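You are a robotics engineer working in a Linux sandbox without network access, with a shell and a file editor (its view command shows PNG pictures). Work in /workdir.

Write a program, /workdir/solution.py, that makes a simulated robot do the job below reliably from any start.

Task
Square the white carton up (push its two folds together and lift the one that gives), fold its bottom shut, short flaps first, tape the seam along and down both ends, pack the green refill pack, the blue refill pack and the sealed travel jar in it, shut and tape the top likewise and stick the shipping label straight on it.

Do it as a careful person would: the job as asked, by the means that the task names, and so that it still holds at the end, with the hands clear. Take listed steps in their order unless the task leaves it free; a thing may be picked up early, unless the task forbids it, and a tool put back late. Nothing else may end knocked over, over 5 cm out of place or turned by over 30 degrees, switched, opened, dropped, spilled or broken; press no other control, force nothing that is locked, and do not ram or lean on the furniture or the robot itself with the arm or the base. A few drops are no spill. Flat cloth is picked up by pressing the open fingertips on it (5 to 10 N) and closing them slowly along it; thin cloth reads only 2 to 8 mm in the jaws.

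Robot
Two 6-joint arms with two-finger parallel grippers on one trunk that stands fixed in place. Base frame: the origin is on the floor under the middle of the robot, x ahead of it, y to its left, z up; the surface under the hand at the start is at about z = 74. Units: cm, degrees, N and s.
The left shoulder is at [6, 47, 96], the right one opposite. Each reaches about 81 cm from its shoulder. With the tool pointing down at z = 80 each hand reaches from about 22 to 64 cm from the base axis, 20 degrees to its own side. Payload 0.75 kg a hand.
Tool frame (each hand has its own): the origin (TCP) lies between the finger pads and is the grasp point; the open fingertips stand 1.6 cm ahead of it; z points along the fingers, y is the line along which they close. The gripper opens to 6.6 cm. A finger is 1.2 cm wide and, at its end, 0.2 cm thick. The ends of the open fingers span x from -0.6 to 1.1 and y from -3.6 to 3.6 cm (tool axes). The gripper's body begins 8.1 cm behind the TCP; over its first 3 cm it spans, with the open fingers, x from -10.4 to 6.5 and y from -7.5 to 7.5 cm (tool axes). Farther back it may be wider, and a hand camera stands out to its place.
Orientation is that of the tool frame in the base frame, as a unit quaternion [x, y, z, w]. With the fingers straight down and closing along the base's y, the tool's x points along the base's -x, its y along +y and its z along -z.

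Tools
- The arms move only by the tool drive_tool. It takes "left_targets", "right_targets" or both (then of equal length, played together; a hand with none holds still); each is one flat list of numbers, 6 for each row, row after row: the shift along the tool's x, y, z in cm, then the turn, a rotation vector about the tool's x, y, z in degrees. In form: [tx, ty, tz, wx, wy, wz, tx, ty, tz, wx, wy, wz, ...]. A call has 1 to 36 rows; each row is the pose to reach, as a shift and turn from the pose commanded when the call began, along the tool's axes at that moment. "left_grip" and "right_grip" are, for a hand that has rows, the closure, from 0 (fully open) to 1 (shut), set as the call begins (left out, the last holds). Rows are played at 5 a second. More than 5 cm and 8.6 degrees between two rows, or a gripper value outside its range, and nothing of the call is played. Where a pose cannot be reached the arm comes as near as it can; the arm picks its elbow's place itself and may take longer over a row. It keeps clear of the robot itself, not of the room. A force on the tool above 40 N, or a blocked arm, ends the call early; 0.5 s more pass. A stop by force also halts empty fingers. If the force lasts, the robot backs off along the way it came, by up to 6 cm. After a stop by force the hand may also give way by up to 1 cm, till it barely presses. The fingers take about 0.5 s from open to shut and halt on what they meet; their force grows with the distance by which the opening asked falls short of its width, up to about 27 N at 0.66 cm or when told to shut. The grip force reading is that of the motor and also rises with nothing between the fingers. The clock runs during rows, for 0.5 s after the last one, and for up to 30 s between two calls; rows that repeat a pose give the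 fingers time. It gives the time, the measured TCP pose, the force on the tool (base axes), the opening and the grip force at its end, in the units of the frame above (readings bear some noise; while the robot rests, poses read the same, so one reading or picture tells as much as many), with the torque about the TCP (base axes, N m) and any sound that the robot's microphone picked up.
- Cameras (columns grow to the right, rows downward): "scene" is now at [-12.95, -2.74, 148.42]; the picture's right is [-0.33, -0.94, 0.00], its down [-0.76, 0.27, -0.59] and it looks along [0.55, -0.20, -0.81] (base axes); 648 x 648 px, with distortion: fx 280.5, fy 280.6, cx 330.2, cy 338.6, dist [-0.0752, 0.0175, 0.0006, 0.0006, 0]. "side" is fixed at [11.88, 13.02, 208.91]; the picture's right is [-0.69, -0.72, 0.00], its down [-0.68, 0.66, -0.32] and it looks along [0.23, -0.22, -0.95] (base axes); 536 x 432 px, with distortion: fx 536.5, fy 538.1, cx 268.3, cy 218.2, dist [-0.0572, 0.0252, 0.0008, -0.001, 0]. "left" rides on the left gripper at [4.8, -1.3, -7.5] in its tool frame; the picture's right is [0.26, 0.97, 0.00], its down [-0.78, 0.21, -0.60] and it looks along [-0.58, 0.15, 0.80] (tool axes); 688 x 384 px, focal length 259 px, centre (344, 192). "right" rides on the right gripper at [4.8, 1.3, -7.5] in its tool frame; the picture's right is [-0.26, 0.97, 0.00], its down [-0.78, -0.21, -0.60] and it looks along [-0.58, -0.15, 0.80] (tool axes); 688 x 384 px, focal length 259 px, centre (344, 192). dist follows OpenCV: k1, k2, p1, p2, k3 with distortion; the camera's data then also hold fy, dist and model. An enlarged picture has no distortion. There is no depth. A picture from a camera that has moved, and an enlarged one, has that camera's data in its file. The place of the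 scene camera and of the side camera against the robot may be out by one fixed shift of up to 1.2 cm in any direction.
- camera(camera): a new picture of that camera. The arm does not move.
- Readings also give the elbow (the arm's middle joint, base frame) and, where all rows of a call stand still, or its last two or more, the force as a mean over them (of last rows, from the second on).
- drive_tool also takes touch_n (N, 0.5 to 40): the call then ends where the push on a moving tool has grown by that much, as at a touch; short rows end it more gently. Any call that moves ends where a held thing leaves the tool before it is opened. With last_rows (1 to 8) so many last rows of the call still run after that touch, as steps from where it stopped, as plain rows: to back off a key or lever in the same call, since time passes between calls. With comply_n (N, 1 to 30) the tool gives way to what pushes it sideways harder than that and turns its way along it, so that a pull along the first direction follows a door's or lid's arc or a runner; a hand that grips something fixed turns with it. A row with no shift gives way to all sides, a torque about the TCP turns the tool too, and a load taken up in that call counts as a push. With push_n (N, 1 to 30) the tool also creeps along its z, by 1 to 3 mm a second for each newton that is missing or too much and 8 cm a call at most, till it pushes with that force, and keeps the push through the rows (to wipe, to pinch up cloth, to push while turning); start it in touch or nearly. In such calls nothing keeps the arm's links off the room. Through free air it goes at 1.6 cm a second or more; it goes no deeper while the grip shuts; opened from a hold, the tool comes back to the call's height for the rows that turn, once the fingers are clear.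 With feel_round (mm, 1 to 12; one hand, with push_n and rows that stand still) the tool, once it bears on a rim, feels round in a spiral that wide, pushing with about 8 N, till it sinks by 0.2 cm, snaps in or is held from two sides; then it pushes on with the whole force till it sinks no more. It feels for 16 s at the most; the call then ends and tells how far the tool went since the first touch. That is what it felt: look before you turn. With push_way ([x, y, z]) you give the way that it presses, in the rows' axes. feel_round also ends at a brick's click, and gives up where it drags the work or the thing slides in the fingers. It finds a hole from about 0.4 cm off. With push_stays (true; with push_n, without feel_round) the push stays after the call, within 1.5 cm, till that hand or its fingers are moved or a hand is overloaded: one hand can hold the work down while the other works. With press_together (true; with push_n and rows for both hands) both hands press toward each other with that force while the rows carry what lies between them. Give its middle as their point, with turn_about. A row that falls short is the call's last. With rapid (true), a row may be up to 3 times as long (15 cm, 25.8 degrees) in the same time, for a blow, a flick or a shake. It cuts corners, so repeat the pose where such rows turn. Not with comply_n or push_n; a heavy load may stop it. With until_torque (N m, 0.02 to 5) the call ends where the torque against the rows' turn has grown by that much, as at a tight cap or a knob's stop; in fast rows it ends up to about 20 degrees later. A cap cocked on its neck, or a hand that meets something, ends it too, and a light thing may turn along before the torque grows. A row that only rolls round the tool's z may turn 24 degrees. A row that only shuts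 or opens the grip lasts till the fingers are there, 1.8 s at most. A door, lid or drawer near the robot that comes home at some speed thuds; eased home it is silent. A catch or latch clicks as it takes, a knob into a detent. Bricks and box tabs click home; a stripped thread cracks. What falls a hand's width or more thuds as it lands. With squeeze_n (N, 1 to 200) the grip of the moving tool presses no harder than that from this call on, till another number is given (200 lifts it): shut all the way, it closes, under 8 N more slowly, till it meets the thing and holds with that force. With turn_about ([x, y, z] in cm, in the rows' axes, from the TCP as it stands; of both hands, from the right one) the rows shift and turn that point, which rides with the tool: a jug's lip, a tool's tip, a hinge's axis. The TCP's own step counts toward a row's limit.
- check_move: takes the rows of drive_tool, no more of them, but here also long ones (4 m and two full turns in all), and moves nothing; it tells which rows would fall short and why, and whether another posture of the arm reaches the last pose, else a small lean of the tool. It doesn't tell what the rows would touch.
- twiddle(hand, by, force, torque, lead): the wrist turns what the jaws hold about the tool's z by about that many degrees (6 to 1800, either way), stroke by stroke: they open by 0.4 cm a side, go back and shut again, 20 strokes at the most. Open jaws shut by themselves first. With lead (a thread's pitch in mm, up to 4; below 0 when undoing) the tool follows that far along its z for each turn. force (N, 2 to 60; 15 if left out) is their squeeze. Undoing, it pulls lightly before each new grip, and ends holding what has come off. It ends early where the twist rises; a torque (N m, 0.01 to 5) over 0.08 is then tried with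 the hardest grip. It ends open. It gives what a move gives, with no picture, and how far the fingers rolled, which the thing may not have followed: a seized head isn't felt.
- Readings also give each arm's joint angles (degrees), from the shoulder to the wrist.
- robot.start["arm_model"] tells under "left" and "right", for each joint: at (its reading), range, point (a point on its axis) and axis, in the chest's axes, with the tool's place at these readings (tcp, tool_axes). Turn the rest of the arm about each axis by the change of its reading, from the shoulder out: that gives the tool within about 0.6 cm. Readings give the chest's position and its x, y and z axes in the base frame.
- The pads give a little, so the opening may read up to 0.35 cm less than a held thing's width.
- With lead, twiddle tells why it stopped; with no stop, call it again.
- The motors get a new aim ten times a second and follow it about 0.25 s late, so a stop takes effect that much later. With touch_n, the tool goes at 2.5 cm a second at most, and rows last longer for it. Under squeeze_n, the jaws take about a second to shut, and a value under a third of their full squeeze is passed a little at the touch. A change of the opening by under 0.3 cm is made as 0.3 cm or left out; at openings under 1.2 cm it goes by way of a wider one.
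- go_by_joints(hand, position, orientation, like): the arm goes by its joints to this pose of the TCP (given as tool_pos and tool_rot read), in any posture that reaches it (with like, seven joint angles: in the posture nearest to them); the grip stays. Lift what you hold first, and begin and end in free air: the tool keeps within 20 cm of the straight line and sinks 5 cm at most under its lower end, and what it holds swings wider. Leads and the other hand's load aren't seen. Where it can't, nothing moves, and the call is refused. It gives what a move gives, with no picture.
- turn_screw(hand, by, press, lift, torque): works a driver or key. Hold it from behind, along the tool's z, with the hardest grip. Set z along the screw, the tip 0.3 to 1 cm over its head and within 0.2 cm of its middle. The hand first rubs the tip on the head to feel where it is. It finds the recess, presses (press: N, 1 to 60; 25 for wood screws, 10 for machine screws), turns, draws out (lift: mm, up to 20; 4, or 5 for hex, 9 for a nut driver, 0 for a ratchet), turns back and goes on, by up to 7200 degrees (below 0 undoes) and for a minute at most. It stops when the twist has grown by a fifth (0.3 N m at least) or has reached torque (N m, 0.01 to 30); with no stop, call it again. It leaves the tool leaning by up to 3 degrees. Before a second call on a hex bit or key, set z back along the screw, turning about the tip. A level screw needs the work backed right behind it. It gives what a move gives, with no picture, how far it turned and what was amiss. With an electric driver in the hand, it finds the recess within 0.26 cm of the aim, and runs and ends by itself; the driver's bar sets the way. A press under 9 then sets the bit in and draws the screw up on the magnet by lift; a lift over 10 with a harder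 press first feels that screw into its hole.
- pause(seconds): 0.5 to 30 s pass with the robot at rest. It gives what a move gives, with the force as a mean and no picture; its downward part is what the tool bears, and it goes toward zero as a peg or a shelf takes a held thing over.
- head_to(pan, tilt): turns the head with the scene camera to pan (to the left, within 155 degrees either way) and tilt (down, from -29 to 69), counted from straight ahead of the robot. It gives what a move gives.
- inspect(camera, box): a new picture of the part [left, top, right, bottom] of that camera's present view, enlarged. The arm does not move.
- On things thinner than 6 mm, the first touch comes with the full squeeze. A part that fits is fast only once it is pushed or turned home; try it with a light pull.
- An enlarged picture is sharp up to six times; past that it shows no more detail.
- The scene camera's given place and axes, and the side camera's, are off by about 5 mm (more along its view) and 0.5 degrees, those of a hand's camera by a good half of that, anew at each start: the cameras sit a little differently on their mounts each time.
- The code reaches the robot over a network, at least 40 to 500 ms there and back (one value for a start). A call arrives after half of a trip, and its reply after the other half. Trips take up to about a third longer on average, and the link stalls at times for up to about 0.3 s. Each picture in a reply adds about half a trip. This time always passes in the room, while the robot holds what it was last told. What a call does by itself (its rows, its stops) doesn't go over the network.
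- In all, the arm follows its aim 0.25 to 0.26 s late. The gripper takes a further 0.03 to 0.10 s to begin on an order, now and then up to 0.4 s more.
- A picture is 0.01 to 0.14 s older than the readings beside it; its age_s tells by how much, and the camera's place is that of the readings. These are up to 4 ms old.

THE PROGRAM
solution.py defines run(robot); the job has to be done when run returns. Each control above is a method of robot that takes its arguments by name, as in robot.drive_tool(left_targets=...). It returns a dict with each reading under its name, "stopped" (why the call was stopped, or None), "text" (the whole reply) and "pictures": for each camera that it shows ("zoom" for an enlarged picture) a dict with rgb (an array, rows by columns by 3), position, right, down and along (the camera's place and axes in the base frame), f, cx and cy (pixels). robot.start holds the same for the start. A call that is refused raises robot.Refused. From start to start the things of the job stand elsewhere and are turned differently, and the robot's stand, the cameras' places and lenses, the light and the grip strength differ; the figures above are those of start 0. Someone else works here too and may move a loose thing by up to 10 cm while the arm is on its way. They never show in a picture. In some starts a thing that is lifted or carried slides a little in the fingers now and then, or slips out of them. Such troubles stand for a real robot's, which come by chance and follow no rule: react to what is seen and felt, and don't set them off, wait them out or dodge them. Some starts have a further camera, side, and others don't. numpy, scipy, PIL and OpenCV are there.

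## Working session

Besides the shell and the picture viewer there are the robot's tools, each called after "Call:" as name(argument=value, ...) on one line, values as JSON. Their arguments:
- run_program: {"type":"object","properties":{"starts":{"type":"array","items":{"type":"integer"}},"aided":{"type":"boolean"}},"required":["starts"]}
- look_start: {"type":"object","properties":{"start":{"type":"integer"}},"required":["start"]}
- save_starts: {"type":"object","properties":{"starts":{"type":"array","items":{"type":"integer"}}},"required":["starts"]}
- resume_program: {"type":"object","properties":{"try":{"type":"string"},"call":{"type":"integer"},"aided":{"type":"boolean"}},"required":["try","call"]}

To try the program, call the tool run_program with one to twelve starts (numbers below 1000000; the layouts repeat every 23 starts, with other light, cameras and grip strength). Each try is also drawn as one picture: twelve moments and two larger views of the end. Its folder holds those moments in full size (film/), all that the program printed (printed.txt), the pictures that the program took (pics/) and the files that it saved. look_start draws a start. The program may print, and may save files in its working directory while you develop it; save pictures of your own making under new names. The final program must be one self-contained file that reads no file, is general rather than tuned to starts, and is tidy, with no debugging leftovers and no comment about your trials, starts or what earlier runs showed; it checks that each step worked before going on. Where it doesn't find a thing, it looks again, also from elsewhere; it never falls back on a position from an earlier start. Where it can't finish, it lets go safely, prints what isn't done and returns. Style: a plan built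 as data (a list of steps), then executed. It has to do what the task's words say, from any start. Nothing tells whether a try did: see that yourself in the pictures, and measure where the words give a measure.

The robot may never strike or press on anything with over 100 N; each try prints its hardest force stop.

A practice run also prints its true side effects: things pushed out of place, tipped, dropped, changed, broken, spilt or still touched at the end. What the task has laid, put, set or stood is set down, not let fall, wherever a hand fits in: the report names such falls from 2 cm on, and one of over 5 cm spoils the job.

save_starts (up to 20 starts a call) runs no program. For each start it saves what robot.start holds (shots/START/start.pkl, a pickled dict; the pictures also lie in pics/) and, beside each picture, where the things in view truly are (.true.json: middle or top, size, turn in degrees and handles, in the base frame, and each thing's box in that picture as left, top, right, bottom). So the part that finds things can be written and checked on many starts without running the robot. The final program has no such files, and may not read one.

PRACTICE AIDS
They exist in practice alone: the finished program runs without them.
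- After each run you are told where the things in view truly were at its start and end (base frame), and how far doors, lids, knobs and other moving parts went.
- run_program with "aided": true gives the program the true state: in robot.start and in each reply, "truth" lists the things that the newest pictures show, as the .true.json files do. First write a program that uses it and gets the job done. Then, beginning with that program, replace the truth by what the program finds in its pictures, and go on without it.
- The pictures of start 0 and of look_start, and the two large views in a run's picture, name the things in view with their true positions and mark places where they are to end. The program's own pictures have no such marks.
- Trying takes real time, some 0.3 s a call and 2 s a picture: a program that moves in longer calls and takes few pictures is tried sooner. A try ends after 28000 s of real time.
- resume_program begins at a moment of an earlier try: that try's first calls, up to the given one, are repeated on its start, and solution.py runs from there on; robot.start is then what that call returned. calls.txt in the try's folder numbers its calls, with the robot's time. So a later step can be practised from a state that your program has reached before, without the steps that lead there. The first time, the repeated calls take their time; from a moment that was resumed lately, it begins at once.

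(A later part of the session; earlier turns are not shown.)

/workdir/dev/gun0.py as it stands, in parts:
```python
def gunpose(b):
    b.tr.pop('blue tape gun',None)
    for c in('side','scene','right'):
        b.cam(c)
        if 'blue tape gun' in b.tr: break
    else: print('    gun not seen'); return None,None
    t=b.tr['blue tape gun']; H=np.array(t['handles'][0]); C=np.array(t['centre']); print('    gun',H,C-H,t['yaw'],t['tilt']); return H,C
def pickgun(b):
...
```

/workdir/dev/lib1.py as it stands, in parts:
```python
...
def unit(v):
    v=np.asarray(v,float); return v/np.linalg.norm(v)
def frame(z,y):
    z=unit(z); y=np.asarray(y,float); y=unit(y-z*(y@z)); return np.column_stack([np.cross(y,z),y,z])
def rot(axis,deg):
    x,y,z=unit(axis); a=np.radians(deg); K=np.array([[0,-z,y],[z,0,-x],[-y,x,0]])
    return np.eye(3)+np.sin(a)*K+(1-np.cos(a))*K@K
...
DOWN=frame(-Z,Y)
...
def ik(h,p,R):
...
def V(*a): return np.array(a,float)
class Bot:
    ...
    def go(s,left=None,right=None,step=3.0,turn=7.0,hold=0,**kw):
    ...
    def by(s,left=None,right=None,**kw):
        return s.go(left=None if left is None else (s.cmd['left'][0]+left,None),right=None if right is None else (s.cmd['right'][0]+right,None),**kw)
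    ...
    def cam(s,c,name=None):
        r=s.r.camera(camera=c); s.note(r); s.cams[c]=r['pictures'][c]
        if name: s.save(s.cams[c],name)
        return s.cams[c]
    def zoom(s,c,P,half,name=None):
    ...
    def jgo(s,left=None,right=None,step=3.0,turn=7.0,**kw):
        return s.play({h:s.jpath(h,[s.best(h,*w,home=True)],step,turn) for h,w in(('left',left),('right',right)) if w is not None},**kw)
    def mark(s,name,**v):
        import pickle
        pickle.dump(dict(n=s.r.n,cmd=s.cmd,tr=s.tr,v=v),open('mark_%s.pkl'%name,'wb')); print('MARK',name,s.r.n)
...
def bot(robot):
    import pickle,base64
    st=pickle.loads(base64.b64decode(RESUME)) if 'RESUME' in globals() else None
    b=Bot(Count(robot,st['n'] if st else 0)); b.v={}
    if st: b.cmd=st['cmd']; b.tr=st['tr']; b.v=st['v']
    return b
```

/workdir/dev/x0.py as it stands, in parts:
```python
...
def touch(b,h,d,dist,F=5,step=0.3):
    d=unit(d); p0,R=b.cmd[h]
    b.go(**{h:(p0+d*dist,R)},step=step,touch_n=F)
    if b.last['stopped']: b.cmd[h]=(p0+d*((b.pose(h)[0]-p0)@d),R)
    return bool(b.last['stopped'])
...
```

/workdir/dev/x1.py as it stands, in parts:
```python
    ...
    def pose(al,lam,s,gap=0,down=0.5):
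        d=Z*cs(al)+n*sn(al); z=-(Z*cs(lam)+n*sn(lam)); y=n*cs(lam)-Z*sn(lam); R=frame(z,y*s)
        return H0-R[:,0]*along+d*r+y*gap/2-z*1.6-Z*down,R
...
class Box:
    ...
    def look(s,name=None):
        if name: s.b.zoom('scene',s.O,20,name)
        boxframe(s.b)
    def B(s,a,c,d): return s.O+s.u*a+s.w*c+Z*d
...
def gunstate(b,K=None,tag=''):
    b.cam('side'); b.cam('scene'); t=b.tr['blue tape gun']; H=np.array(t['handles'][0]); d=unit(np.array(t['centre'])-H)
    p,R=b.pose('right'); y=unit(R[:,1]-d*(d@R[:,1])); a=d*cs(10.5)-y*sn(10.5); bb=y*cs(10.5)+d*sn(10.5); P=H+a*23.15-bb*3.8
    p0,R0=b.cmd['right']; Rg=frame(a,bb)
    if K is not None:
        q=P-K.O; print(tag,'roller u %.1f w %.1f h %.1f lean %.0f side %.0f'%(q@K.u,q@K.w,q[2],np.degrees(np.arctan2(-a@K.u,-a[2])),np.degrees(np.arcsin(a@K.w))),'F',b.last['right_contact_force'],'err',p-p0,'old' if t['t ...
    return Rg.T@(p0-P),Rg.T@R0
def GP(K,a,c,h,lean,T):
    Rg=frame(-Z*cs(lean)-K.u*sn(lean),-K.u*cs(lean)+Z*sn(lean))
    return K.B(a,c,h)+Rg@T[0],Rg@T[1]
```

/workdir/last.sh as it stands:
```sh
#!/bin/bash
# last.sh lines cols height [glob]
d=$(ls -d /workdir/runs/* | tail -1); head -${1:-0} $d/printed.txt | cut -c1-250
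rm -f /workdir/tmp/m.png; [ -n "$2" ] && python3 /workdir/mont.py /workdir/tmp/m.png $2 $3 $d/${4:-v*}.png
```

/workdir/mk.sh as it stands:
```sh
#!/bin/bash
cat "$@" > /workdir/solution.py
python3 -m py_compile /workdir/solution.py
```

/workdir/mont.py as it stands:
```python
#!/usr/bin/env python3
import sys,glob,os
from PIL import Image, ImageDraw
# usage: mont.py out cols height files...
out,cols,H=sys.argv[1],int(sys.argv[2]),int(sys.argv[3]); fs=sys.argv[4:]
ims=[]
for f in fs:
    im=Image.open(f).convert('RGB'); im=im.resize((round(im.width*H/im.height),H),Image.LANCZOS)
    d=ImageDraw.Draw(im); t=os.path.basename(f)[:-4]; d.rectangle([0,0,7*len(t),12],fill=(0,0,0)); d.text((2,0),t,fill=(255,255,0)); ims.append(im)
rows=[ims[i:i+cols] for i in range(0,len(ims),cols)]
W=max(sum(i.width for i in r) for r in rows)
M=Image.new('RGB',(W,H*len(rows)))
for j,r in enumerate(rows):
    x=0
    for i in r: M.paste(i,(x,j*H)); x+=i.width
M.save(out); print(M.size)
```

```bash
cd /workdir; cat dev/x0.py dev/x1.py; cat dev/e39.py; echo ------; cat dev/e40.py
```

```text
def cs(a): return np.cos(np.radians(a))
def sn(a): return np.sin(np.radians(a))
def things(b,name):
    return [t for t in b.r.camera(camera='side')['truth'] if t['name']==name]
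def flatframe(b):
    b.cam('side'); b.cam('scene')
    t=b.tr.get('white carton')
    if t: u=rot(Z,t['yaw'])@X; C=np.array(t['centre'])
    else:
        t=b.tr['left wall']; u=unit((np.array(t['pivot'])-np.array(t['centre']))*[1,1,0]); C=np.array(t['centre'])+u*3.5
    C[2]=74; return C,u,np.cross(Z,u)
def clear(b):
    T=things(b,'refill pack')+things(b,'sealed travel jar')
    spots=[V(46,30,0),V(54,30,0),V(36,34,0)]
    T=sorted(T[:2],key=lambda t:-t['centre'][0])[::-1]+T[2:]
    for t,s in zip(T[::-1],spots[::-1]):
        c=np.array(t['centre']); jar='jar' in t['name']
        a=rot(Z,t['yaw'])@X if not jar else -Y
        if a[1]>0: a=-a
        R=frame(-Z,np.cross(Z,a)); P=c+Z*(3 if jar else 0.8)
        b.go(left=(P*[1,1,0]+Z*92,R),lg=0); b.go(left=(P,R),step=2,hold=1); b.grip('left',1)
        R2=frame(-Z,X); s=s+Z*(P[2]+0.3)
        b.go(left=[(P*[1,1,0]+Z*93,R),(s*[1,1,0]+Z*93,R2),(s,R2)]); b.grip('left',0); b.go(left=(s*[1,1,0]+Z*93,R2))
def sync(b,h):
    p,R=b.pose(h)
    b.last=b.r.go_by_joints(hand=h,position=[float(x) for x in p],orientation=[float(x) for x in Rot.from_matrix(R).as_quat()],like=b.last[h+'_joint angles']); b.cmd[h]=(p,R)
def touch(b,h,d,dist,F=5,step=0.3):
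    d=unit(d); p0,R=b.cmd[h]
    b.go(**{h:(p0+d*dist,R)},step=step,touch_n=F)
    if b.last['stopped']: b.cmd[h]=(p0+d*((b.pose(h)[0]-p0)@d),R)
    return bool(b.last['stopped'])
def drag(b,C1,yaw1):
    C,u,v=flatframe(b); u1=rot(Z,yaw1)@X
    def P(C,u,z): return (C+u*9+Z*(z+1.6),frame(-Z,-u))
    b.go(right=P(C,u,10),rg=0); b.go(right=P(C,u,3),step=2); touch(b,'right',-Z,4); z=b.pose('right')[0][2]-1.6-74
    b.go(right=P(C,u,z-1.5),step=0.5); b.rep('press','right')
    b.go(right=P(C1,u1,z-1.5),step=1,turn=3); b.rep('dragged','right'); b.go(right=P(C1,u1,10))
    print('drag',z,C1,yaw1,flatframe(b)[0],b.tr['white carton']['yaw'])
def tip(h,p,tilt,mode,u,off=0):
    v=np.cross(Z,u); s=1 if h=='left' else -1
    z=-Z*cs(tilt)+s*u*sn(tilt)
    R=frame(z,v*s) if mode=='v' else frame(z,np.cross(z,-v))
    return np.array(p)-1.6*z+off*R[:,1],R
def boxframe(b,quiet=False):
    b.cam('side'); t0=b.last['time']; T={}
    for c in('side','scene'):
        for t in b.r.camera(camera=c)['truth']: T[t['name'].replace('white carton ','')]=t
    g=lambda n:np.array(T[n]['centre']) if n in T else None
    F,B,L,R=g('white carton'),g('back wall'),g('left wall'),g('right wall')
    w=[T[n] for n in('left wall','back wall','right wall') if n in T]
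    ang={''.join(x[0] for x in n.split()):round(t['now']) for n,t in sorted(T.items()) if 'now' in t}
    fl=[n for n in T if n.endswith('flap')]
    ax=None
    for n in fl:
        if n.startswith(('front','back')): ax=np.array(T[n]['axis'])*(1 if (n.startswith('front'))==('top' in n) else -1)
    v=-np.array(T['left wall']['axis']) if 'left wall' in T else -np.array(T['back wall']['axis'])
    M=(F+B)/2 if F is not None and B is not None else (L+R)/2 if L is not None and R is not None else (F+np.cross(ax,v)*7.5 if F is not None else B-np.cross(ax,v)*7.5)
    if not quiet: print('    box',M,'u',ax,'yaw %.0f'%np.degrees(np.arctan2(ax[1],ax[0])),'v',v,ang)
    b.T=T
    return M,unit(ax),unit(v)
def lat(h,p,u,tilt,roll):
    s=1 if h=='left' else -1
    z=s*u*cs(tilt)-Z*sn(tilt); up=unit(Z-z*(Z@z)); R=frame(z,np.cross(z,-up))
    return np.array(p)-1.6*z,rot(z*s,roll)@R
def feasible(b,h,path,q=None):
    out=[]
    for q in ik(h,*path[0]):
        if q[4]<0: continue
        m=margin(q)
        for p,R in path[1:]:
            c=ik(h,p,R)
            if not c: return -99
            q=min(c,key=lambda k:np.abs(k-q).sum()); m=min(m,margin(q))
        out.append(m)
    return max(out) if out else -99
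def hinge(b,name):
    M,u,v=boxframe(b,True); T=b.T
    opp={'left':'right','right':'left','front':'back','back':'front'}; s,e,_=name.split()
    t=T.get(name) or T[' '.join([opp[s],e,'flap'])]; H=np.array(t['pivot']); a=np.array(t['axis'])
    if name not in T: H[:2]=2*M[:2]-H[:2]
    n=unit(np.cross(Z,a)); n*=np.sign(n@(M-H))
    return H,n
def fold(b,name,lam=45,end=100,look=None,along=0,lean=10):
    H,n=hinge(b,name); H=H-n*0.17; r=5.3 if name.startswith(('left','right')) else 5.0
    a=np.cross(Z,n); a*=np.sign(a@(H-SH['right'])); H=H+a*along
    def pose(al,lam,s,gap=0,down=0.5):
        d=Z*cs(al)+n*sn(al); z=-(Z*cs(lam)+n*sn(lam)); y=n*cs(lam)-Z*sn(lam); z=z*cs(lean)-np.cross(y*s,z)*sn(lean)
        return H+d*r+y*gap/2-z*1.6-Z*down,frame(z,y*s)
    P1=lambda s:[pose(x,x,s) for x in np.linspace(0,lam,4)]
    P2=lambda s:[pose(x,l,s,3.2) for x,l in zip(np.linspace(lam+5,end,4),np.linspace(lam-3,20,4))]
    s=max((1,-1),key=lambda s:min(15,feasible(b,'right',P1(s)+P2(s)))-pose(0,0,s)[1][:,0]@a); print(name,s,'%.0f'%feasible(b,'right',P1(s)+P2(s)))
    p,R=pose(0,0,s,down=0); b.jgo(right=(p+Z*4,R),rg=0.2); b.go(right=(p+Z*0.5,R),step=1.5); b.grip('right',1,squeeze_n=200)
    b.go(right=P1(s),step=0.8,turn=4); boxframe(b)
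    b.go(right=P2(s),step=0.8,turn=4,rg=0.5); boxframe(b); b.rep('p2','right')
    p,R=b.cmd['right']; b.go(right=(p+Z*12-n*2,R),step=2)
def overfold(b,name):
    H,n=hinge(b,name); r=5.5
    def pose(al,s):
        return H+r*(Z*cs(al)+n*sn(al))+0.6*(Z*sn(al)-n*cs(al))+Z*1.6,frame(-Z,np.cross(Z,n)*s)
    P=lambda s:[pose(x,s) for x in(50,70,90,110,125,140,152,165)]
    s=max((1,-1),key=lambda s:feasible(b,'right',P(s))); print(name,s,'%.0f'%feasible(b,'right',P(s)))
    p,R=pose(50,s); b.jgo(right=(p+Z*7,R),rg=1); b.go(right=P(s),step=1); boxframe(b); b.rep('p3','right')
    b.go(right=[pose(100,s),(p+Z*7,R)],step=2); boxframe(b)
def top(b,quiet=False):
    M,u,v=boxframe(b,quiet); u=unit(u*[1,1,0])
    if u[1]>0: u=-u
    return M+Z*6.05,u,np.cross(Z,u)
def tipat(p,z,y,off=0,gap=0):
    R=frame(z,y); return np.array(p)-1.6*R[:,2]+unit(y)*gap/2-0.25*R[:,0],R
def shift(b,xy,yaw):
    O,u,w=top(b,True); u1=rot(Z,yaw)@X; w1=np.cross(Z,u1); O1=V(*xy,O[2])
    P=lambda O,w,d:(O+w*7.33+Z*d,frame(-Z,-w))
    b.jgo(right=P(O,w,12),rg=0.2); b.go(right=P(O,w,5.5),step=2); b.grip('right',1,squeeze_n=200)
    b.go(right=P(O1,w1,5.8),step=1,turn=3,hold=2); b.grip('right',0.2); b.go(right=P(O1,w1,12)); return top(b)
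def seq(b,h,paths,**kw): pass
def pinchfold(b,name,lam=48,along=2.5):
    H0,n=hinge(b,name); H0=H0-n*0.17; r=5.3
    def pose(al,lam,s,gap=0,down=0.5):
        d=Z*cs(al)+n*sn(al); z=-(Z*cs(lam)+n*sn(lam)); y=n*cs(lam)-Z*sn(lam); R=frame(z,y*s)
        return H0-R[:,0]*along+d*r+y*gap/2-z*1.6-Z*down,R
    P1=lambda s:[pose(x,x,s) for x in np.linspace(0,lam,5)]
    P2=lambda s:[pose(x,l,s,3.2) for x,l in zip(np.linspace(lam+5,100,4),np.linspace(lam-5,10,4))]
    s=max((1,-1),key=lambda s:feasible(b,'right',P1(s)+P2(s))); print(name,s,'%.0f'%feasible(b,'right',P1(s)+P2(s)),'mount',-pose(0,0,s)[1][:,0])
    p,R=pose(0,0,s,down=0); b.jgo(right=(p+Z*4,R),rg=0.2); b.go(right=(p+Z*0.5,R),step=1.5); b.grip('right',1,squeeze_n=200)
    b.go(right=P1(s),step=0.8,turn=4); boxframe(b)
    b.go(right=P2(s),step=0.8,turn=4,rg=0.5); boxframe(b); b.rep('p2','right')
    p,R=b.cmd['right']; b.go(right=(p+Z*13-n*2,R),step=2)
class Box:
    def __init__(s,b): s.b=b; s.see()
    def see(s,name=None):
        if name: s.b.zoom('scene',s.O,20,name)
        s.O,s.u,s.w=top(s.b)
    def look(s,name=None):
        if name: s.b.zoom('scene',s.O,20,name)
        boxframe(s.b)
    def B(s,a,c,d): return s.O+s.u*a+s.w*c+Z*d
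    def E(s,e,a,c,d,g=6.6,lam=0,el=38,side=None):
        u,w=s.u,s.w; side=side or e
        R=rot(u,side*lam)@frame(-e*u*cs(el)-Z*sn(el),-e*w)
        return s.B(e*a,side*c,d)-R[:,1]*g/2*side*e-1.6*R[:,2],R
    def fork(s,a,si,h,g,lam,outer=False,m=1):
        u,w=s.u,s.w; up=Z*cs(lam)-w*sn(lam); n=w*cs(lam)+Z*sn(lam); R=frame(-up,n*m)
        return s.B(a,7.33-si,h)+n*g/2*(-1 if outer else 1)+up*1.6,R
def G(g): return float(np.clip(1-g/6.6,0,1))
def EP(K,e,a,s,h,lam,el=38,off=0):
    """tips' middle at a along, s inward of the hinge, h up; off: the named point lies off cm outward of the middle"""
    u,w=K.u,K.w; R=rot(u,e*lam*K.sg)@frame(-e*u*cs(el)-Z*sn(el),-e*w)
    return K.B(e*a,e*(7.33-s),h)+R[:,1]*off-1.6*R[:,2],R@rot(Z,180 if e>0 else 0)
Box.sg=1
def gunstate(b,K=None,tag=''):
    b.cam('side'); b.cam('scene'); t=b.tr['blue tape gun']; H=np.array(t['handles'][0]); d=unit(np.array(t['centre'])-H)
    p,R=b.pose('right'); y=unit(R[:,1]-d*(d@R[:,1])); a=d*cs(10.5)-y*sn(10.5); bb=y*cs(10.5)+d*sn(10.5); P=H+a*23.15-bb*3.8
    p0,R0=b.cmd['right']; Rg=frame(a,bb)
    if K is not None:
        q=P-K.O; print(tag,'roller u %.1f w %.1f h %.1f lean %.0f side %.0f'%(q@K.u,q@K.w,q[2],np.degrees(np.arctan2(-a@K.u,-a[2])),np.degrees(np.arcsin(a@K.w))),'F',b.last['right_contact_force'],'err',p-p0,'old' if t['time']<b.last['time']-.01 else '')
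    return Rg.T@(p0-P),Rg.T@R0
def GP(K,a,c,h,lean,T):
    Rg=frame(-Z*cs(lean)-K.u*sn(lean),-K.u*cs(lean)+Z*sn(lean))
    return K.B(a,c,h)+Rg@T[0],Rg@T[1]
def run(robot):
    b=bot(robot); b.cam('scene')
    K=Box(b); P=V(36,-48,108)
    b.go(right=[(P,rot(Y,-52)@DOWN)],turn=3,hold=4); b.go(right=(P,rot(Y,-30)@DOWN),turn=3,hold=2)
    T=gunstate(b,K); print(T[0],rotvec(T[1]))
    g=lambda a,c,h,l:GP(K,a,c,h,l,T)
    for w in[(5,9,4,50),(-8,8,4,50),(-15,5,4,35),(-15.5,0,0,20),(-15,0,-5,10),(-12.2,0,-5.5,10),(-12.2,0,0,20),(-7,0,1.4,35)]: print(w,'%.0f'%feasible(b,'right',[g(*w)]),end=' ')
    b.go(right=[g(14,9,4,30),g(5,9,4,40),g(-8,8,4,40),g(-15,5,4,35),g(-16,0,2,25)],step=2,turn=4); T=gunstate(b,K,'over')
    b.go(right=g(-15,0,-4.5,10),step=1,turn=3); T=gunstate(b,K,'out');  b.go(right=g(-14,0,-5,10),step=1); gunstate(b,K,'near'); b.zoom('scene',K.B(-11,0,0),16,'out'); b.mark('out',T=T)
    for a in(-13,-12,-11.3,-10.6): b.go(right=g(a,0,-5,10),step=0.5); gunstate(b,K,'in')
    K.look('wall')
    for h,l in((-3,12),(-1.5,15),(0,18)): b.go(right=g(-10.6,0,h,l),step=0.5); gunstate(b,K,'up')
    K.look('edge')
    for a,h,l in((-10,0.7,22),(-8.5,0.8,25),(-7,0.8,28)): b.go(right=g(a,0,h,l),step=0.5); gunstate(b,K,'top')
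    K.look('top'); b.cam('right','r'); b.cam('left','l')
------
def st(b,tag):
    b.cam('side'); b.cam('scene'); t=b.tr['blue tape gun']; H=np.array(t['handles'][0]); d=np.array(t['centre'])-H; p,R=b.pose('right')
    print(tag,'H in tool',R.T@(H-p),'d world',d,'d tool',R.T@d,'w',b.last['right_width'],'F',b.last['right_contact_force'],'old' if t['time']<b.last['time']-.01 else '')
def run(robot):
    b=bot(robot); b.cam('scene'); P=V(34,-50,106)
    st(b,'hang')
    for s in(10,20,30,40): b.go(right=(P,rot(Y,-s)@DOWN),turn=3,hold=2); st(b,'side%d'%s)
    for s in(30,20,10,0,-10,-20,0): b.go(right=(P,rot(Y,-s)@DOWN),turn=3,hold=2); st(b,'side%d'%s)
    for l in(-15,-25,0,15,30,45,60,75,30,0): b.go(right=(P,rot(X,l)@DOWN),turn=4,hold=2); st(b,'lean%d'%l)
    b.go(right=(P,rot(Y,-30)@DOWN),turn=3,hold=2); st(b,'side30')
    for l in(15,30,45,60,0): b.go(right=(P,rot(X,l)@rot(Y,-30)@DOWN),turn=4,hold=2); st(b,'lean%d'%l)
    b.cam('right','r')
```

```bash
cd /workdir; tail -5 runs/062_start16/calls.txt | cut -c1-200; python3 mont.py tmp/m.png 2 400 runs/062_start16/v05_r.png runs/062_start16/v06_l.png; ls runs/062_start16/film
```

```text
400 391.8 s camera
401 392.0 s camera
402 392.2 s camera
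403 392.4 s camera
404 392.7 s camera
(1434, 400)
00_350s.png
01_350s.png
02_359s.png
03_368s.png
04_372s.png
05_375s.png
06_377s.png
07_380s.png
08_383s.png
09_386s.png
10_391s.png
11_393s.png
```

View /workdir/tmp/m.png

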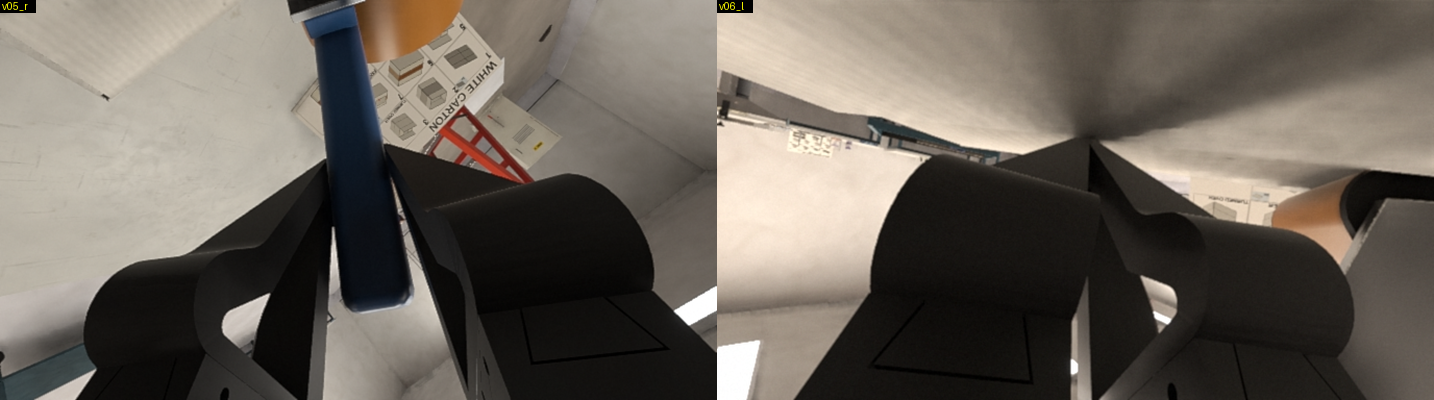

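View /workdir/runs/062_start16/film.png

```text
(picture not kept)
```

```bash
cd /workdir; cat > dev/e41.py <<'E'
def run(robot):
    b=bot(robot); b.cmd={h:b.pose(h) for h in('left','right')}; b.cam('scene')
    K=Box(b); T=gunstate(b,K,'now')
    p,R=b.cmd['left']; b.go(left=(p-R[:,2]*14+Z*1,R),step=2); K.look('free')
    z=unit(K.u*0.9-Z*0.4+K.w*0.25); R=frame(z,np.cross(z,-Z)*-1); 
    P=K.B(-24,-4,2)
    for s in(1,-1):
        R=frame(z,np.cross(Z,z)*s); print(s,R[:,0],ik('left',P,R))
    R=frame(z,np.cross(Z,z))
    b.jgo(left=(P,R)); b.cam('left','l'); b.zoom('scene',K.B(-11,0,0),12,'z'); b.zoom('side',K.B(-11,0,0),12,'s'); gunstate(b,K)
E
./mk.sh dev/lib1.py dev/gun0.py dev/x0.py dev/x1.py dev/e41.py
```

```text
(no output)
```

Call:
resume_program(try="062_start16", call=404, aided=true)

```text
start 16: the program ran to its end; ended at 404 s after 17 calls; force stops 0; side effects: order box front bottom is still touched; order box front top is still touched; order gun is still touched; picture: runs/063_start16/film.png
truly, at the start (base frame, cm): white carton middle [40.5, -11.3, 74.2], turned -81.0 degrees; refill pack middle [32.1, 13.5, 76.0], turned -77.0 degrees; white carton inside top [35.1, -12.2, 81.8], turned -81.0 degrees; refill pack middle [44.0, 13.0, 76.0], turned -51.0 degrees; sealed travel jar middle [36.9, 30.3, 79.1], turned 163.0 degrees; shipping label middle [58.4, 15.1, 81.5], turned -108.0 degrees; white carton left bottom flap middle [30.6, -9.3, 74.8], turned to 0.0 degrees (shut 90.0, open 0.0); white carton front bottom flap middle [30.7, -12.8, 74.2], turned to 0.0 degrees (shut 90.0, open 0.0); white carton left wall middle [40.0, -7.8, 74.8], turned to 2.0 degrees (shut 90.0, open 0.0); white carton back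 bottom flap middle [33.0, -27.6, 75.1], turned to 0.0 degrees (shut 90.0, open 0.0); white carton back wall middle [42.8, -26.1, 75.1], turned to 178.0 degrees (shut 90.0, open 0.0); white carton left top flap middle [49.3, -6.4, 74.8], turned to 0.0 degrees (shut 90.0, open 0.0); white carton front top flap middle [50.3, -9.8, 74.2], turned to 0.0 degrees (shut 90.0, open 0.0); white carton back top flap middle [52.6, -24.6, 75.1], turned to 0.0 degrees (shut 90.0, open 0.0)
truly, at the end (base frame, cm): white carton middle [26.4, 1.6, 90.7], turned -125.0 degrees; refill pack middle [46.2, 30.3, 76.0], turned -90.0 degrees; white carton inside top [34.0, -1.2, 95.6], turned -125.0 degrees; refill pack middle [54.0, 30.2, 76.0], turned -90.0 degrees; sealed travel jar middle [38.9, 35.2, 79.1], turned 164.0 degrees; shipping label middle [58.4, 15.1, 81.5], turned -108.0 degrees; white carton left bottom flap middle [37.7, 4.2, 93.1], turned to 89.6 degrees (shut 90.0, open 0.0); white carton left wall middle [38.5, 5.3, 86.4], turned to 87.4 degrees (shut 90.0, open 0.0); white carton front bottom flap middle [31.1, 1.3, 96.5], turned to 85.5 degrees (shut 90.0, open 0.0); white carton back bottom flap middle [38.1, -3.5, 98.5], turned to 53.0 degrees (shut 90.0, open 0.0); blue tape gun middle [37.1, -11.2, 109.6], turned 37.0 degrees; white carton back wall middle [38.6, -7.9, 90.7], turned to 92.6 degrees (shut 90.0, open 0.0); white carton right bottom flap middle [30.1, -7.0, 98.9], turned to 89.2 degrees (shut 90.0, open 0.0); white carton front top flap middle [24.1, -1.5, 81.6], turned to 0.4 degrees (shut 90.0, open 0.0); white carton right wall middle [26.6, -11.6, 95.1], turned to 87.4 degrees (shut 90.0, open 0.0); white carton right top flap middle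 [24.3, -14.5, 86.4], turned to -0.0 degrees (shut 90.0, open 0.0)
truly, parts that move: white carton left bottom flap turns from 90 (shut) to 0 (open) degrees: 0 at the start, 0 to 90 on the way, 89.6 at the end; white carton front bottom flap turns from 90 (shut) to 0 (open) degrees: 0 at the start, 0 to 87.1 on the way, 85.5 at the end; white carton left wall turns from 90 (shut) to 0 (open) degrees: 2 at the start, 2 to 91.8 on the way, 87.4 at the end; white carton back bottom flap turns from 90 (shut) to 0 (open) degrees: 0 at the start, 0 to 90.3 on the way, 53 at the end; white carton back wall turns from 90 (shut) to 0 (open) degrees: 178 at the start, 88.2 to 178 on the way, 92.6 at the end; white carton left top flap turns from 90 (shut) to 0 (open) degrees: 0 at the start, 0 to 1.3 on the way, 1.3 at the end; white carton front top flap turns from 90 (shut) to 0 (open) degrees: 0 at the start, -0.4 to 3.4 on the way, 0.4 at the end; white carton back top flap turns from 90 (shut) to 0 (open) degrees: 0 at the start, -2.7 to 0.4 on the way, 0.4 at the end
    box [ 31.5 -14.9  87.6] u [-0.43 -0.9  -0.  ] yaw -116 v [-0. -0. -1.] {'bbf': 90, 'btf': -3, 'bw': 88, 'fbf': 87, 'ftf': 1, 'lbf': 90, 'lw': 92, 'rbf': 90, 'rw': 92}
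now roller u -9.2 w 2.9 h 1.6 lean 32 side 4 F [7.3, 10.6, 3.6] err [0. 0. 0.] 
    box [ 28.95 -10.2   87.6 ] u [-0.4  -0.92  0.  ] yaw -113 v [-0. -0. -1.] {'bbf': 57, 'bw': 92, 'fbf': 44, 'ftf': 3, 'lbf': 88, 'ltf': 0, 'lw': 88, 'rbf': 88, 'rw': 88}
1 [ 0.07  0.39 -0.92] [array([  29.98,   22.22,  104.63,   81.66,   60.83, -120.54]), array([ 29.98,  22.22, 104.63, -98.34, -60.83,  59.46])]
-1 [-0.07 -0.39  0.92] [array([ 29.98,  22.22, 104.63,  81.66,  60.83,  59.46]), array([  29.98,   22.22,  104.63,  -98.34,  -60.83, -120.54])]
 roller u -7.2 w 6.5 h 1.5 lean 28 side 13 F [3.5, 4.7, -1.0] err [-0.35  0.06  0.07]
```

```bash
cd /workdir; ./last.sh 0 4 380
```

```text
(1910, 380)
```

View /workdir/tmp/m.png

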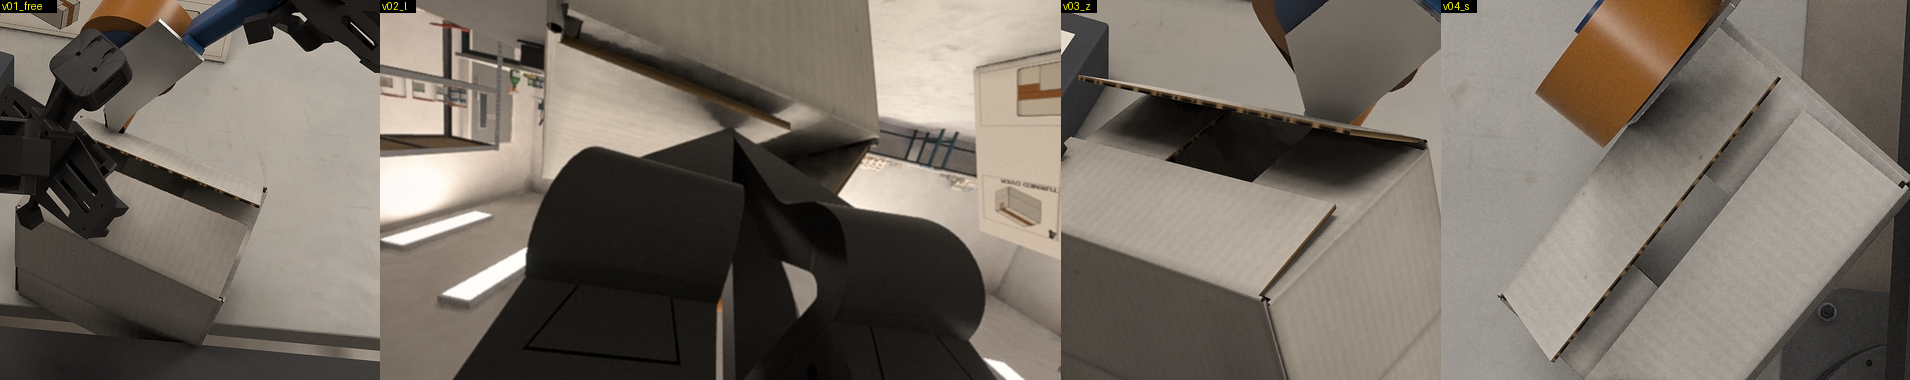

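```bash
cd /workdir; cat > dev/e42.py <<'E'
class Flat:
    def __init__(s,O): s.O=O; s.u=-Y; s.w=X
    def B(s,a,c,d): return s.O+s.u*a+s.w*c+Z*d
def run(robot):
    b=bot(robot); b.cam('scene')
    b.go(right=(V(30,-68,104),DOWN)); pickgun(b)
    K=Flat(V(40,-18,74.8)); T=gunstate(b,K)
    g=lambda a,c,h,l:GP(K,a,c,h,l,T)
    b.go(left=(V(30,-8,82),DOWN),lg=1); touch(b,'left',-Z,8); b.by(left=-Z*1.0)
    b.go(right=g(-5,0,8,35),step=2,turn=4); T=gunstate(b,K,'over'); b.mark('over',T=T)
    b.zoom('scene',K.B(-5,0,8),8,'nose'); b.cam('left','l')
    for h in(3,1.5,0.8,0.2,-0.4): b.go(right=g(-5,0,h,35),step=0.7); gunstate(b,K,'down')
    b.zoom('scene',K.B(0,0,2),12,'down')
    for a in(-2,1,4,7): b.go(right=g(a,0,-0.4,35),step=0.7); gunstate(b,K,'pull')
    b.zoom('scene',K.B(0,0,2),12,'pulled'); b.mark('pulled',T=T)
    b.go(right=g(8,0,4,35),step=0.7); gunstate(b,K,'up'); b.zoom('scene',K.B(0,0,2),12,'up')
E
./mk.sh dev/lib1.py dev/gun0.py dev/x0.py dev/x1.py dev/e42.py; ls runs/017*/; cat runs/017*/calls.txt | sed -n 20,25p
```

```text
calls.txt
film
film.png
pics
printed.txt
solution.py
v01_push.json
v01_push.png
v02_a20.json
v02_a20.png
v03_a40.json
v03_a40.png
v04_a70.json
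v04_a70.png
v05_a86.json
v05_a86.png
v06_leftoff.json
v06_leftoff.png
v07_a105.json
v07_a105.png
v08_a125.json
v08_a125.png
v09_a135.json
v09_a135.png
v10_free.json
v10_free.png
v11_later.json
v11_later.png
20 46.1 s drive_tool
21 48.0 s drive_tool
22 48.1 s camera
23 48.3 s camera
24 52.0 s drive_tool
25 53.8 s drive_tool
```

Call:
run_program(starts=[16], aided=true)

```text
start 16: the program crashed; ended at 23 s after 13 calls; force stops 0; side effects: order gun is still touched; picture: runs/064_start16/film.png
truly, at the start (base frame, cm): white carton middle [40.5, -11.3, 74.2], turned -81.0 degrees; refill pack middle [32.1, 13.5, 76.0], turned -77.0 degrees; white carton inside top [35.1, -12.2, 81.8], turned -81.0 degrees; refill pack middle [44.0, 13.0, 76.0], turned -51.0 degrees; sealed travel jar middle [36.9, 30.3, 79.1], turned 163.0 degrees; shipping label middle [58.4, 15.1, 81.5], turned -108.0 degrees; white carton left bottom flap middle [30.6, -9.3, 74.8], turned to 0.0 degrees (shut 90.0, open 0.0); white carton front bottom flap middle [30.7, -12.8, 74.2], turned to 0.0 degrees (shut 90.0, open 0.0); white carton left wall middle [40.0, -7.8, 74.8], turned to 2.0 degrees (shut 90.0, open 0.0); white carton back bottom flap middle [33.0, -27.6, 75.1], turned to 0.0 degrees (shut 90.0, open 0.0); white carton back wall middle [42.8, -26.1, 75.1], turned to 178.0 degrees (shut 90.0, open 0.0); white carton left top flap middle [49.3, -6.4, 74.8], turned to 0.0 degrees (shut 90.0, open 0.0); white carton front top flap middle [50.3, -9.8, 74.2], turned to 0.0 degrees (shut 90.0, open 0.0); white carton back top flap middle [52.6, -24.6, 75.1], turned to 0.0 degrees (shut 90.0, open 0.0)
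truly, at the end (base frame, cm): white carton middle [40.5, -11.3, 74.2], turned -81.0 degrees; refill pack middle [32.1, 13.5, 76.0], turned -77.0 degrees; white carton inside top [35.1, -12.2, 81.8], turned -81.0 degrees; refill pack middle [44.0, 13.0, 76.0], turned -51.0 degrees; sealed travel jar middle [36.9, 30.3, 79.1], turned 163.0 degrees; shipping label middle [58.4, 15.1, 81.5], turned -108.0 degrees; white carton left bottom flap middle [30.6, -9.3, 74.8], turned to 0.0 degrees (shut 90.0, open 0.0); white carton front bottom flap middle [30.7, -12.8, 74.2], turned to 0.0 degrees (shut 90.0, open 0.0); white carton left wall middle [40.0, -7.8, 74.8], turned to 2.0 degrees (shut 90.0, open 0.0); blue tape gun middle [33.5, -49.7, 92.6], turned -124.0 degrees; white carton back bottom flap middle [33.0, -27.6, 75.1], turned to 0.0 degrees (shut 90.0, open 0.0); white carton left top flap middle [49.3, -6.4, 74.8], turned to 0.0 degrees (shut 90.0, open 0.0); white carton front top flap middle [50.3, -9.8, 74.2], turned to 0.0 degrees (shut 90.0, open 0.0); white carton back wall middle [42.8, -26.1, 75.1], turned to 178.0 degrees (shut 90.0, open 0.0); white carton right bottom flap middle [34.0, -31.1, 74.4], turned to -0.0 degrees (shut 90.0, open 0.0); white carton right wall middle [43.3, -29.6, 74.4], turned to 2.0 degrees (shut 90.0, open 0.0)
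truly, parts that move: white carton left bottom flap turns from 90 (shut) to 0 (open) degrees: 0 at the start, 0 to 0 on the way, 0 at the end; white carton front bottom flap turns from 90 (shut) to 0 (open) degrees: 0 at the start, 0 to 0 on the way, 0 at the end; white carton left wall turns from 90 (shut) to 0 (open) degrees: 2 at the start, 2 to 2 on the way, 2 at the end; white carton back bottom flap turns from 90 (shut) to 0 (open) degrees: 0 at the start, 0 to 0 on the way, 0 at the end; white carton back wall turns from 90 (shut) to 0 (open) degrees: 178 at the start, 178 to 178 on the way, 178 at the end; white carton left top flap turns from 90 (shut) to 0 (open) degrees: 0 at the start, 0 to 0 on the way, 0 at the end; white carton front top flap turns from 90 (shut) to 0 (open) degrees: 0 at the start, 0 to 0 on the way, 0 at the end; white carton back top flap turns from 90 (shut) to 0 (open) degrees: 0 at the start, 0 to 0 on the way, 0 at the end
    gun [ 39.8 -55.2  76.9] [7.7 5.5 0. ] 25.0 0
    gun [ 34.1 -50.7 101.9] [-0.6  0.9 -9.5] -125.0 94
 roller u 38.5 w -7.3 h 4.4 lean -5 side -4 F [1.5, -1.0, -10.3] err [-0.22 -0.01 -1.06] 
Traceback (most recent call last):
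  File "solution.py", line 366, in run
    b.go(left=(V(30,-8,82),DOWN),lg=1); touch(b,'left',-Z,8); b.by(left=-Z*1.0)
                                        ~~~~~^^^^^^^^^^^^^^^
  File "solution.py", line 227, in touch
    b.go(**{h:(p0+d*dist,R)},step=step,touch_n=F)
    ~~~~^^^^^^^^^^^^^^^^^^^^^^^^^^^^^^^^^^^^^^^^^
  File "solution.py", line 99, in go
    return s.play(paths,**kw)
           ~~~~~~^^^^^^^^^^^^
  File "solution.py", line 70, in play
    if margin(q)<0: raise RuntimeError(('limit',h,i,q))
                    ^^^^^^^^^^^^^^^^^^^^^^^^^^^^^^^^^^^
RuntimeError: ('limit', 'left', 17, array([66.43, 70.21, 27.21, -0.  , 82.58, 66.43]))
```

```bash
cd /workdir; sed -i 's/b.go(left=(V(30,-8,82),DOWN),lg=1)/b.go(left=(V(32,-5,90),DOWN),lg=1); b.go(left=(V(32,-5,81),rot(X,-25)@DOWN))/' dev/e42.py; ./mk.sh dev/lib1.py dev/gun0.py dev/x0.py dev/x1.py dev/e42.py; python3 -c "
exec(open('dev/lib1.py').read())
R=rot(X,-25)@DOWN; print(R[:,2], ik('left',V(32,-5,74),R))"
```

```text
[ 0.   -0.42 -0.91] [array([59.17, 50.55, 77.1 , 23.6 , 32.76, 41.42]), array([  59.17,   50.55,   77.1 , -156.4 ,  -32.76, -138.58])]
```

Call:
run_program(starts=[16], aided=true)

```text
start 16: the program ran to its end; ended at 53 s after 54 calls; force stops 0; side effects: order box left bottom is still touched; order gun is still touched; picture: runs/065_start16/film.png
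truly, at the start (base frame, cm): white carton middle [40.5, -11.3, 74.2], turned -81.0 degrees; refill pack middle [32.1, 13.5, 76.0], turned -77.0 degrees; white carton inside top [35.1, -12.2, 81.8], turned -81.0 degrees; refill pack middle [44.0, 13.0, 76.0], turned -51.0 degrees; sealed travel jar middle [36.9, 30.3, 79.1], turned 163.0 degrees; shipping label middle [58.4, 15.1, 81.5], turned -108.0 degrees; white carton left bottom flap middle [30.6, -9.3, 74.8], turned to 0.0 degrees (shut 90.0, open 0.0); white carton front bottom flap middle [30.7, -12.8, 74.2], turned to 0.0 degrees (shut 90.0, open 0.0); white carton left wall middle [40.0, -7.8, 74.8], turned to 2.0 degrees (shut 90.0, open 0.0); white carton back bottom flap middle [33.0, -27.6, 75.1], turned to 0.0 degrees (shut 90.0, open 0.0); white carton back wall middle [42.8, -26.1, 75.1], turned to 178.0 degrees (shut 90.0, open 0.0); white carton left top flap middle [49.3, -6.4, 74.8], turned to 0.0 degrees (shut 90.0, open 0.0); white carton front top flap middle [50.3, -9.8, 74.2], turned to 0.0 degrees (shut 90.0, open 0.0); white carton back top flap middle [52.6, -24.6, 75.1], turned to 0.0 degrees (shut 90.0, open 0.0)
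truly, at the end (base frame, cm): white carton middle [40.5, -11.4, 74.2], turned -81.0 degrees; refill pack middle [32.1, 13.5, 76.0], turned -77.0 degrees; white carton inside top [35.1, -12.2, 81.8], turned -81.0 degrees; refill pack middle [44.0, 13.0, 76.0], turned -51.0 degrees; sealed travel jar middle [36.9, 30.3, 79.1], turned 163.0 degrees; shipping label middle [58.4, 15.1, 81.5], turned -108.0 degrees; white carton left bottom flap middle [30.6, -9.3, 74.8], turned to 0.3 degrees (shut 90.0, open 0.0); white carton front bottom flap middle [30.8, -12.9, 74.2], turned to 0.0 degrees (shut 90.0, open 0.0); white carton left wall middle [40.0, -7.9, 74.8], turned to 2.0 degrees (shut 90.0, open 0.0); blue tape gun middle [39.4, -28.8, 92.5], turned 93.0 degrees; white carton left top flap middle [49.4, -6.4, 74.8], turned to 0.0 degrees (shut 90.0, open 0.0); white carton front top flap middle [50.3, -9.8, 74.2], turned to 0.0 degrees (shut 90.0, open 0.0); white carton back bottom flap middle [33.1, -27.7, 75.1], turned to 0.0 degrees (shut 90.0, open 0.0); white carton back wall middle [42.8, -26.2, 75.1], turned to 178.0 degrees (shut 90.0, open 0.0); white carton right bottom flap middle [34.0, -31.1, 74.4], turned to -0.0 degrees (shut 90.0, open 0.0); white carton back top flap middle [52.6, -24.7, 75.1], turned to 0.0 degrees (shut 90.0, open 0.0)
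truly, parts that move: white carton left bottom flap turns from 90 (shut) to 0 (open) degrees: 0 at the start, 0 to 0.4 on the way, 0.3 at the end; white carton front bottom flap turns from 90 (shut) to 0 (open) degrees: 0 at the start, 0 to 0 on the way, 0 at the end; white carton left wall turns from 90 (shut) to 0 (open) degrees: 2 at the start, 2 to 2 on the way, 2 at the end; white carton back bottom flap turns from 90 (shut) to 0 (open) degrees: 0 at the start, 0 to 0 on the way, 0 at the end; white carton back wall turns from 90 (shut) to 0 (open) degrees: 178 at the start, 178 to 178 on the way, 178 at the end; white carton left top flap turns from 90 (shut) to 0 (open) degrees: 0 at the start, 0 to 0 on the way, 0 at the end; white carton front top flap turns from 90 (shut) to 0 (open) degrees: 0 at the start, 0 to 0 on the way, 0 at the end; white carton back top flap turns from 90 (shut) to 0 (open) degrees: 0 at the start, 0 to 0 on the way, 0 at the end
    gun [ 39.8 -55.2  76.9] [7.7 5.5 0. ] 25.0 0
    gun [ 34.2 -50.6 101.9] [-0.7  1.  -9.5] -130.0 94
 roller u 38.2 w -7.4 h 4.4 lean -5 side -4 F [2.1, -1.1, -10.4] err [-0.19  0.04 -1.07] 
over roller u -3.5 w -1.2 h 6.4 lean 33 side -1 F [-9.4, -3.3, -6.8] err [-0.55 -0.47 -1.16] 
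MARK over 19
down roller u -5.6 w -0.3 h 3.7 lean 36 side -1 F [0.5, -0.7, 2.0] err [-0.32 -0.11 -0.63] 
down roller u -5.8 w -0.4 h 2.3 lean 36 side -1 F [0.6, 0.2, 1.8] err [-0.33 -0.13 -0.54] 
down roller u -5.9 w -0.4 h 1.6 lean 36 side -1 F [0.6, -1.5, 1.7] err [-0.28 -0.11 -0.59] 
down roller u -6.2 w -0.2 h 1.6 lean 37 side 0 F [1.0, 0.3, 4.3] err [-0.22  0.05 -0.16] 
down roller u -7.0 w -0.1 h 1.5 lean 38 side 0 F [1.6, 0.5, 6.7] err [-0.16  0.16  0.13] 
pull roller u -5.2 w -0.3 h 1.5 lean 41 side -1 F [10.2, 3.6, -0.4] err [ 0.01  0.4  -0.59] 
pull roller u -2.5 w -0.2 h 1.6 lean 42 side -0 F [9.7, 3.3, 0.2] err [ 0.01  0.45 -0.6 ] 
pull roller u 0.3 w -0.2 h 1.7 lean 43 side -0 F [11.1, 3.5, 0.2] err [ 0.08  0.46 -0.58] 
pull roller u 3.5 w -0.4 h 1.6 lean 42 side -1 F [8.5, 0.5, 0.9] err [ 0.04  0.45 -0.6 ] 
MARK pulled 50
up roller u 7.1 w -1.2 h 3.3 lean 36 side -2 F [1.0, 0.6, -11.1] err [-0.3   0.03 -1.99]
```

```bash
cd /workdir; ./last.sh 0 3 450
```

```text
(1706, 900)
```

View /workdir/tmp/m.png

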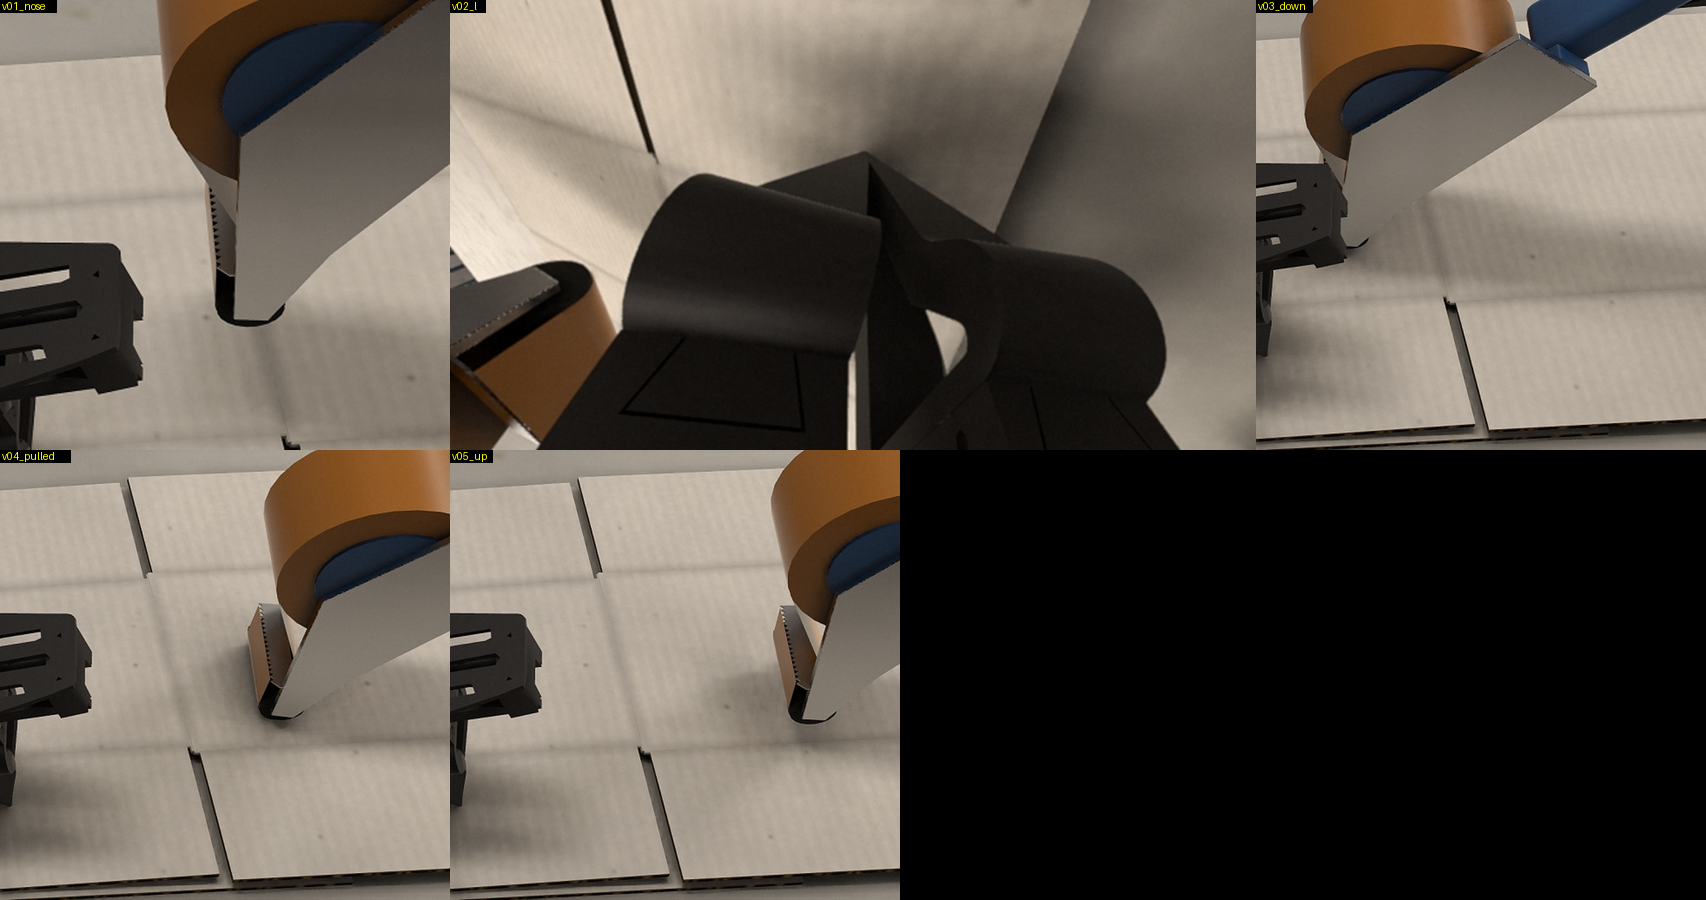

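```bash
cd /workdir; cat > dev/e43.py <<'E'
def run(robot):
    b=bot(robot); b.cam('scene')
    b.go(right=(V(30,-68,104),DOWN)); H,C=gunpose(b)
    a=rot(Z,25)@X; bb=np.cross(Z,a); N=H+a*19-bb*1.5
    R=rot(Y,-37)@DOWN
    for nm,d in(('a',V(0,0,22)),):
        b.go(right=(N+V(-1,0,14),rot(Y,25)@DOWN@rot(Z,0))); b.zoom('right',N,7,nm)
    b.go(right=(N+V(-8,-6,9),rot(Z,35)@rot(Y,-10)@DOWN)); b.zoom('right',N,7,'b')
    b.go(right=(V(40,-30,104),DOWN))
    b.zoom('scene',N,9,'c')
    b.zoom('scene',V(72,-15,74),16,'leaf')
E
./mk.sh dev/lib1.py dev/gun0.py dev/x0.py dev/x1.py dev/e43.py; ls runs/*/v*leaf* runs/*/v*gun*.png 2>/dev/null | head -20
```

```text
runs/059_start16/v04_gun.png
```

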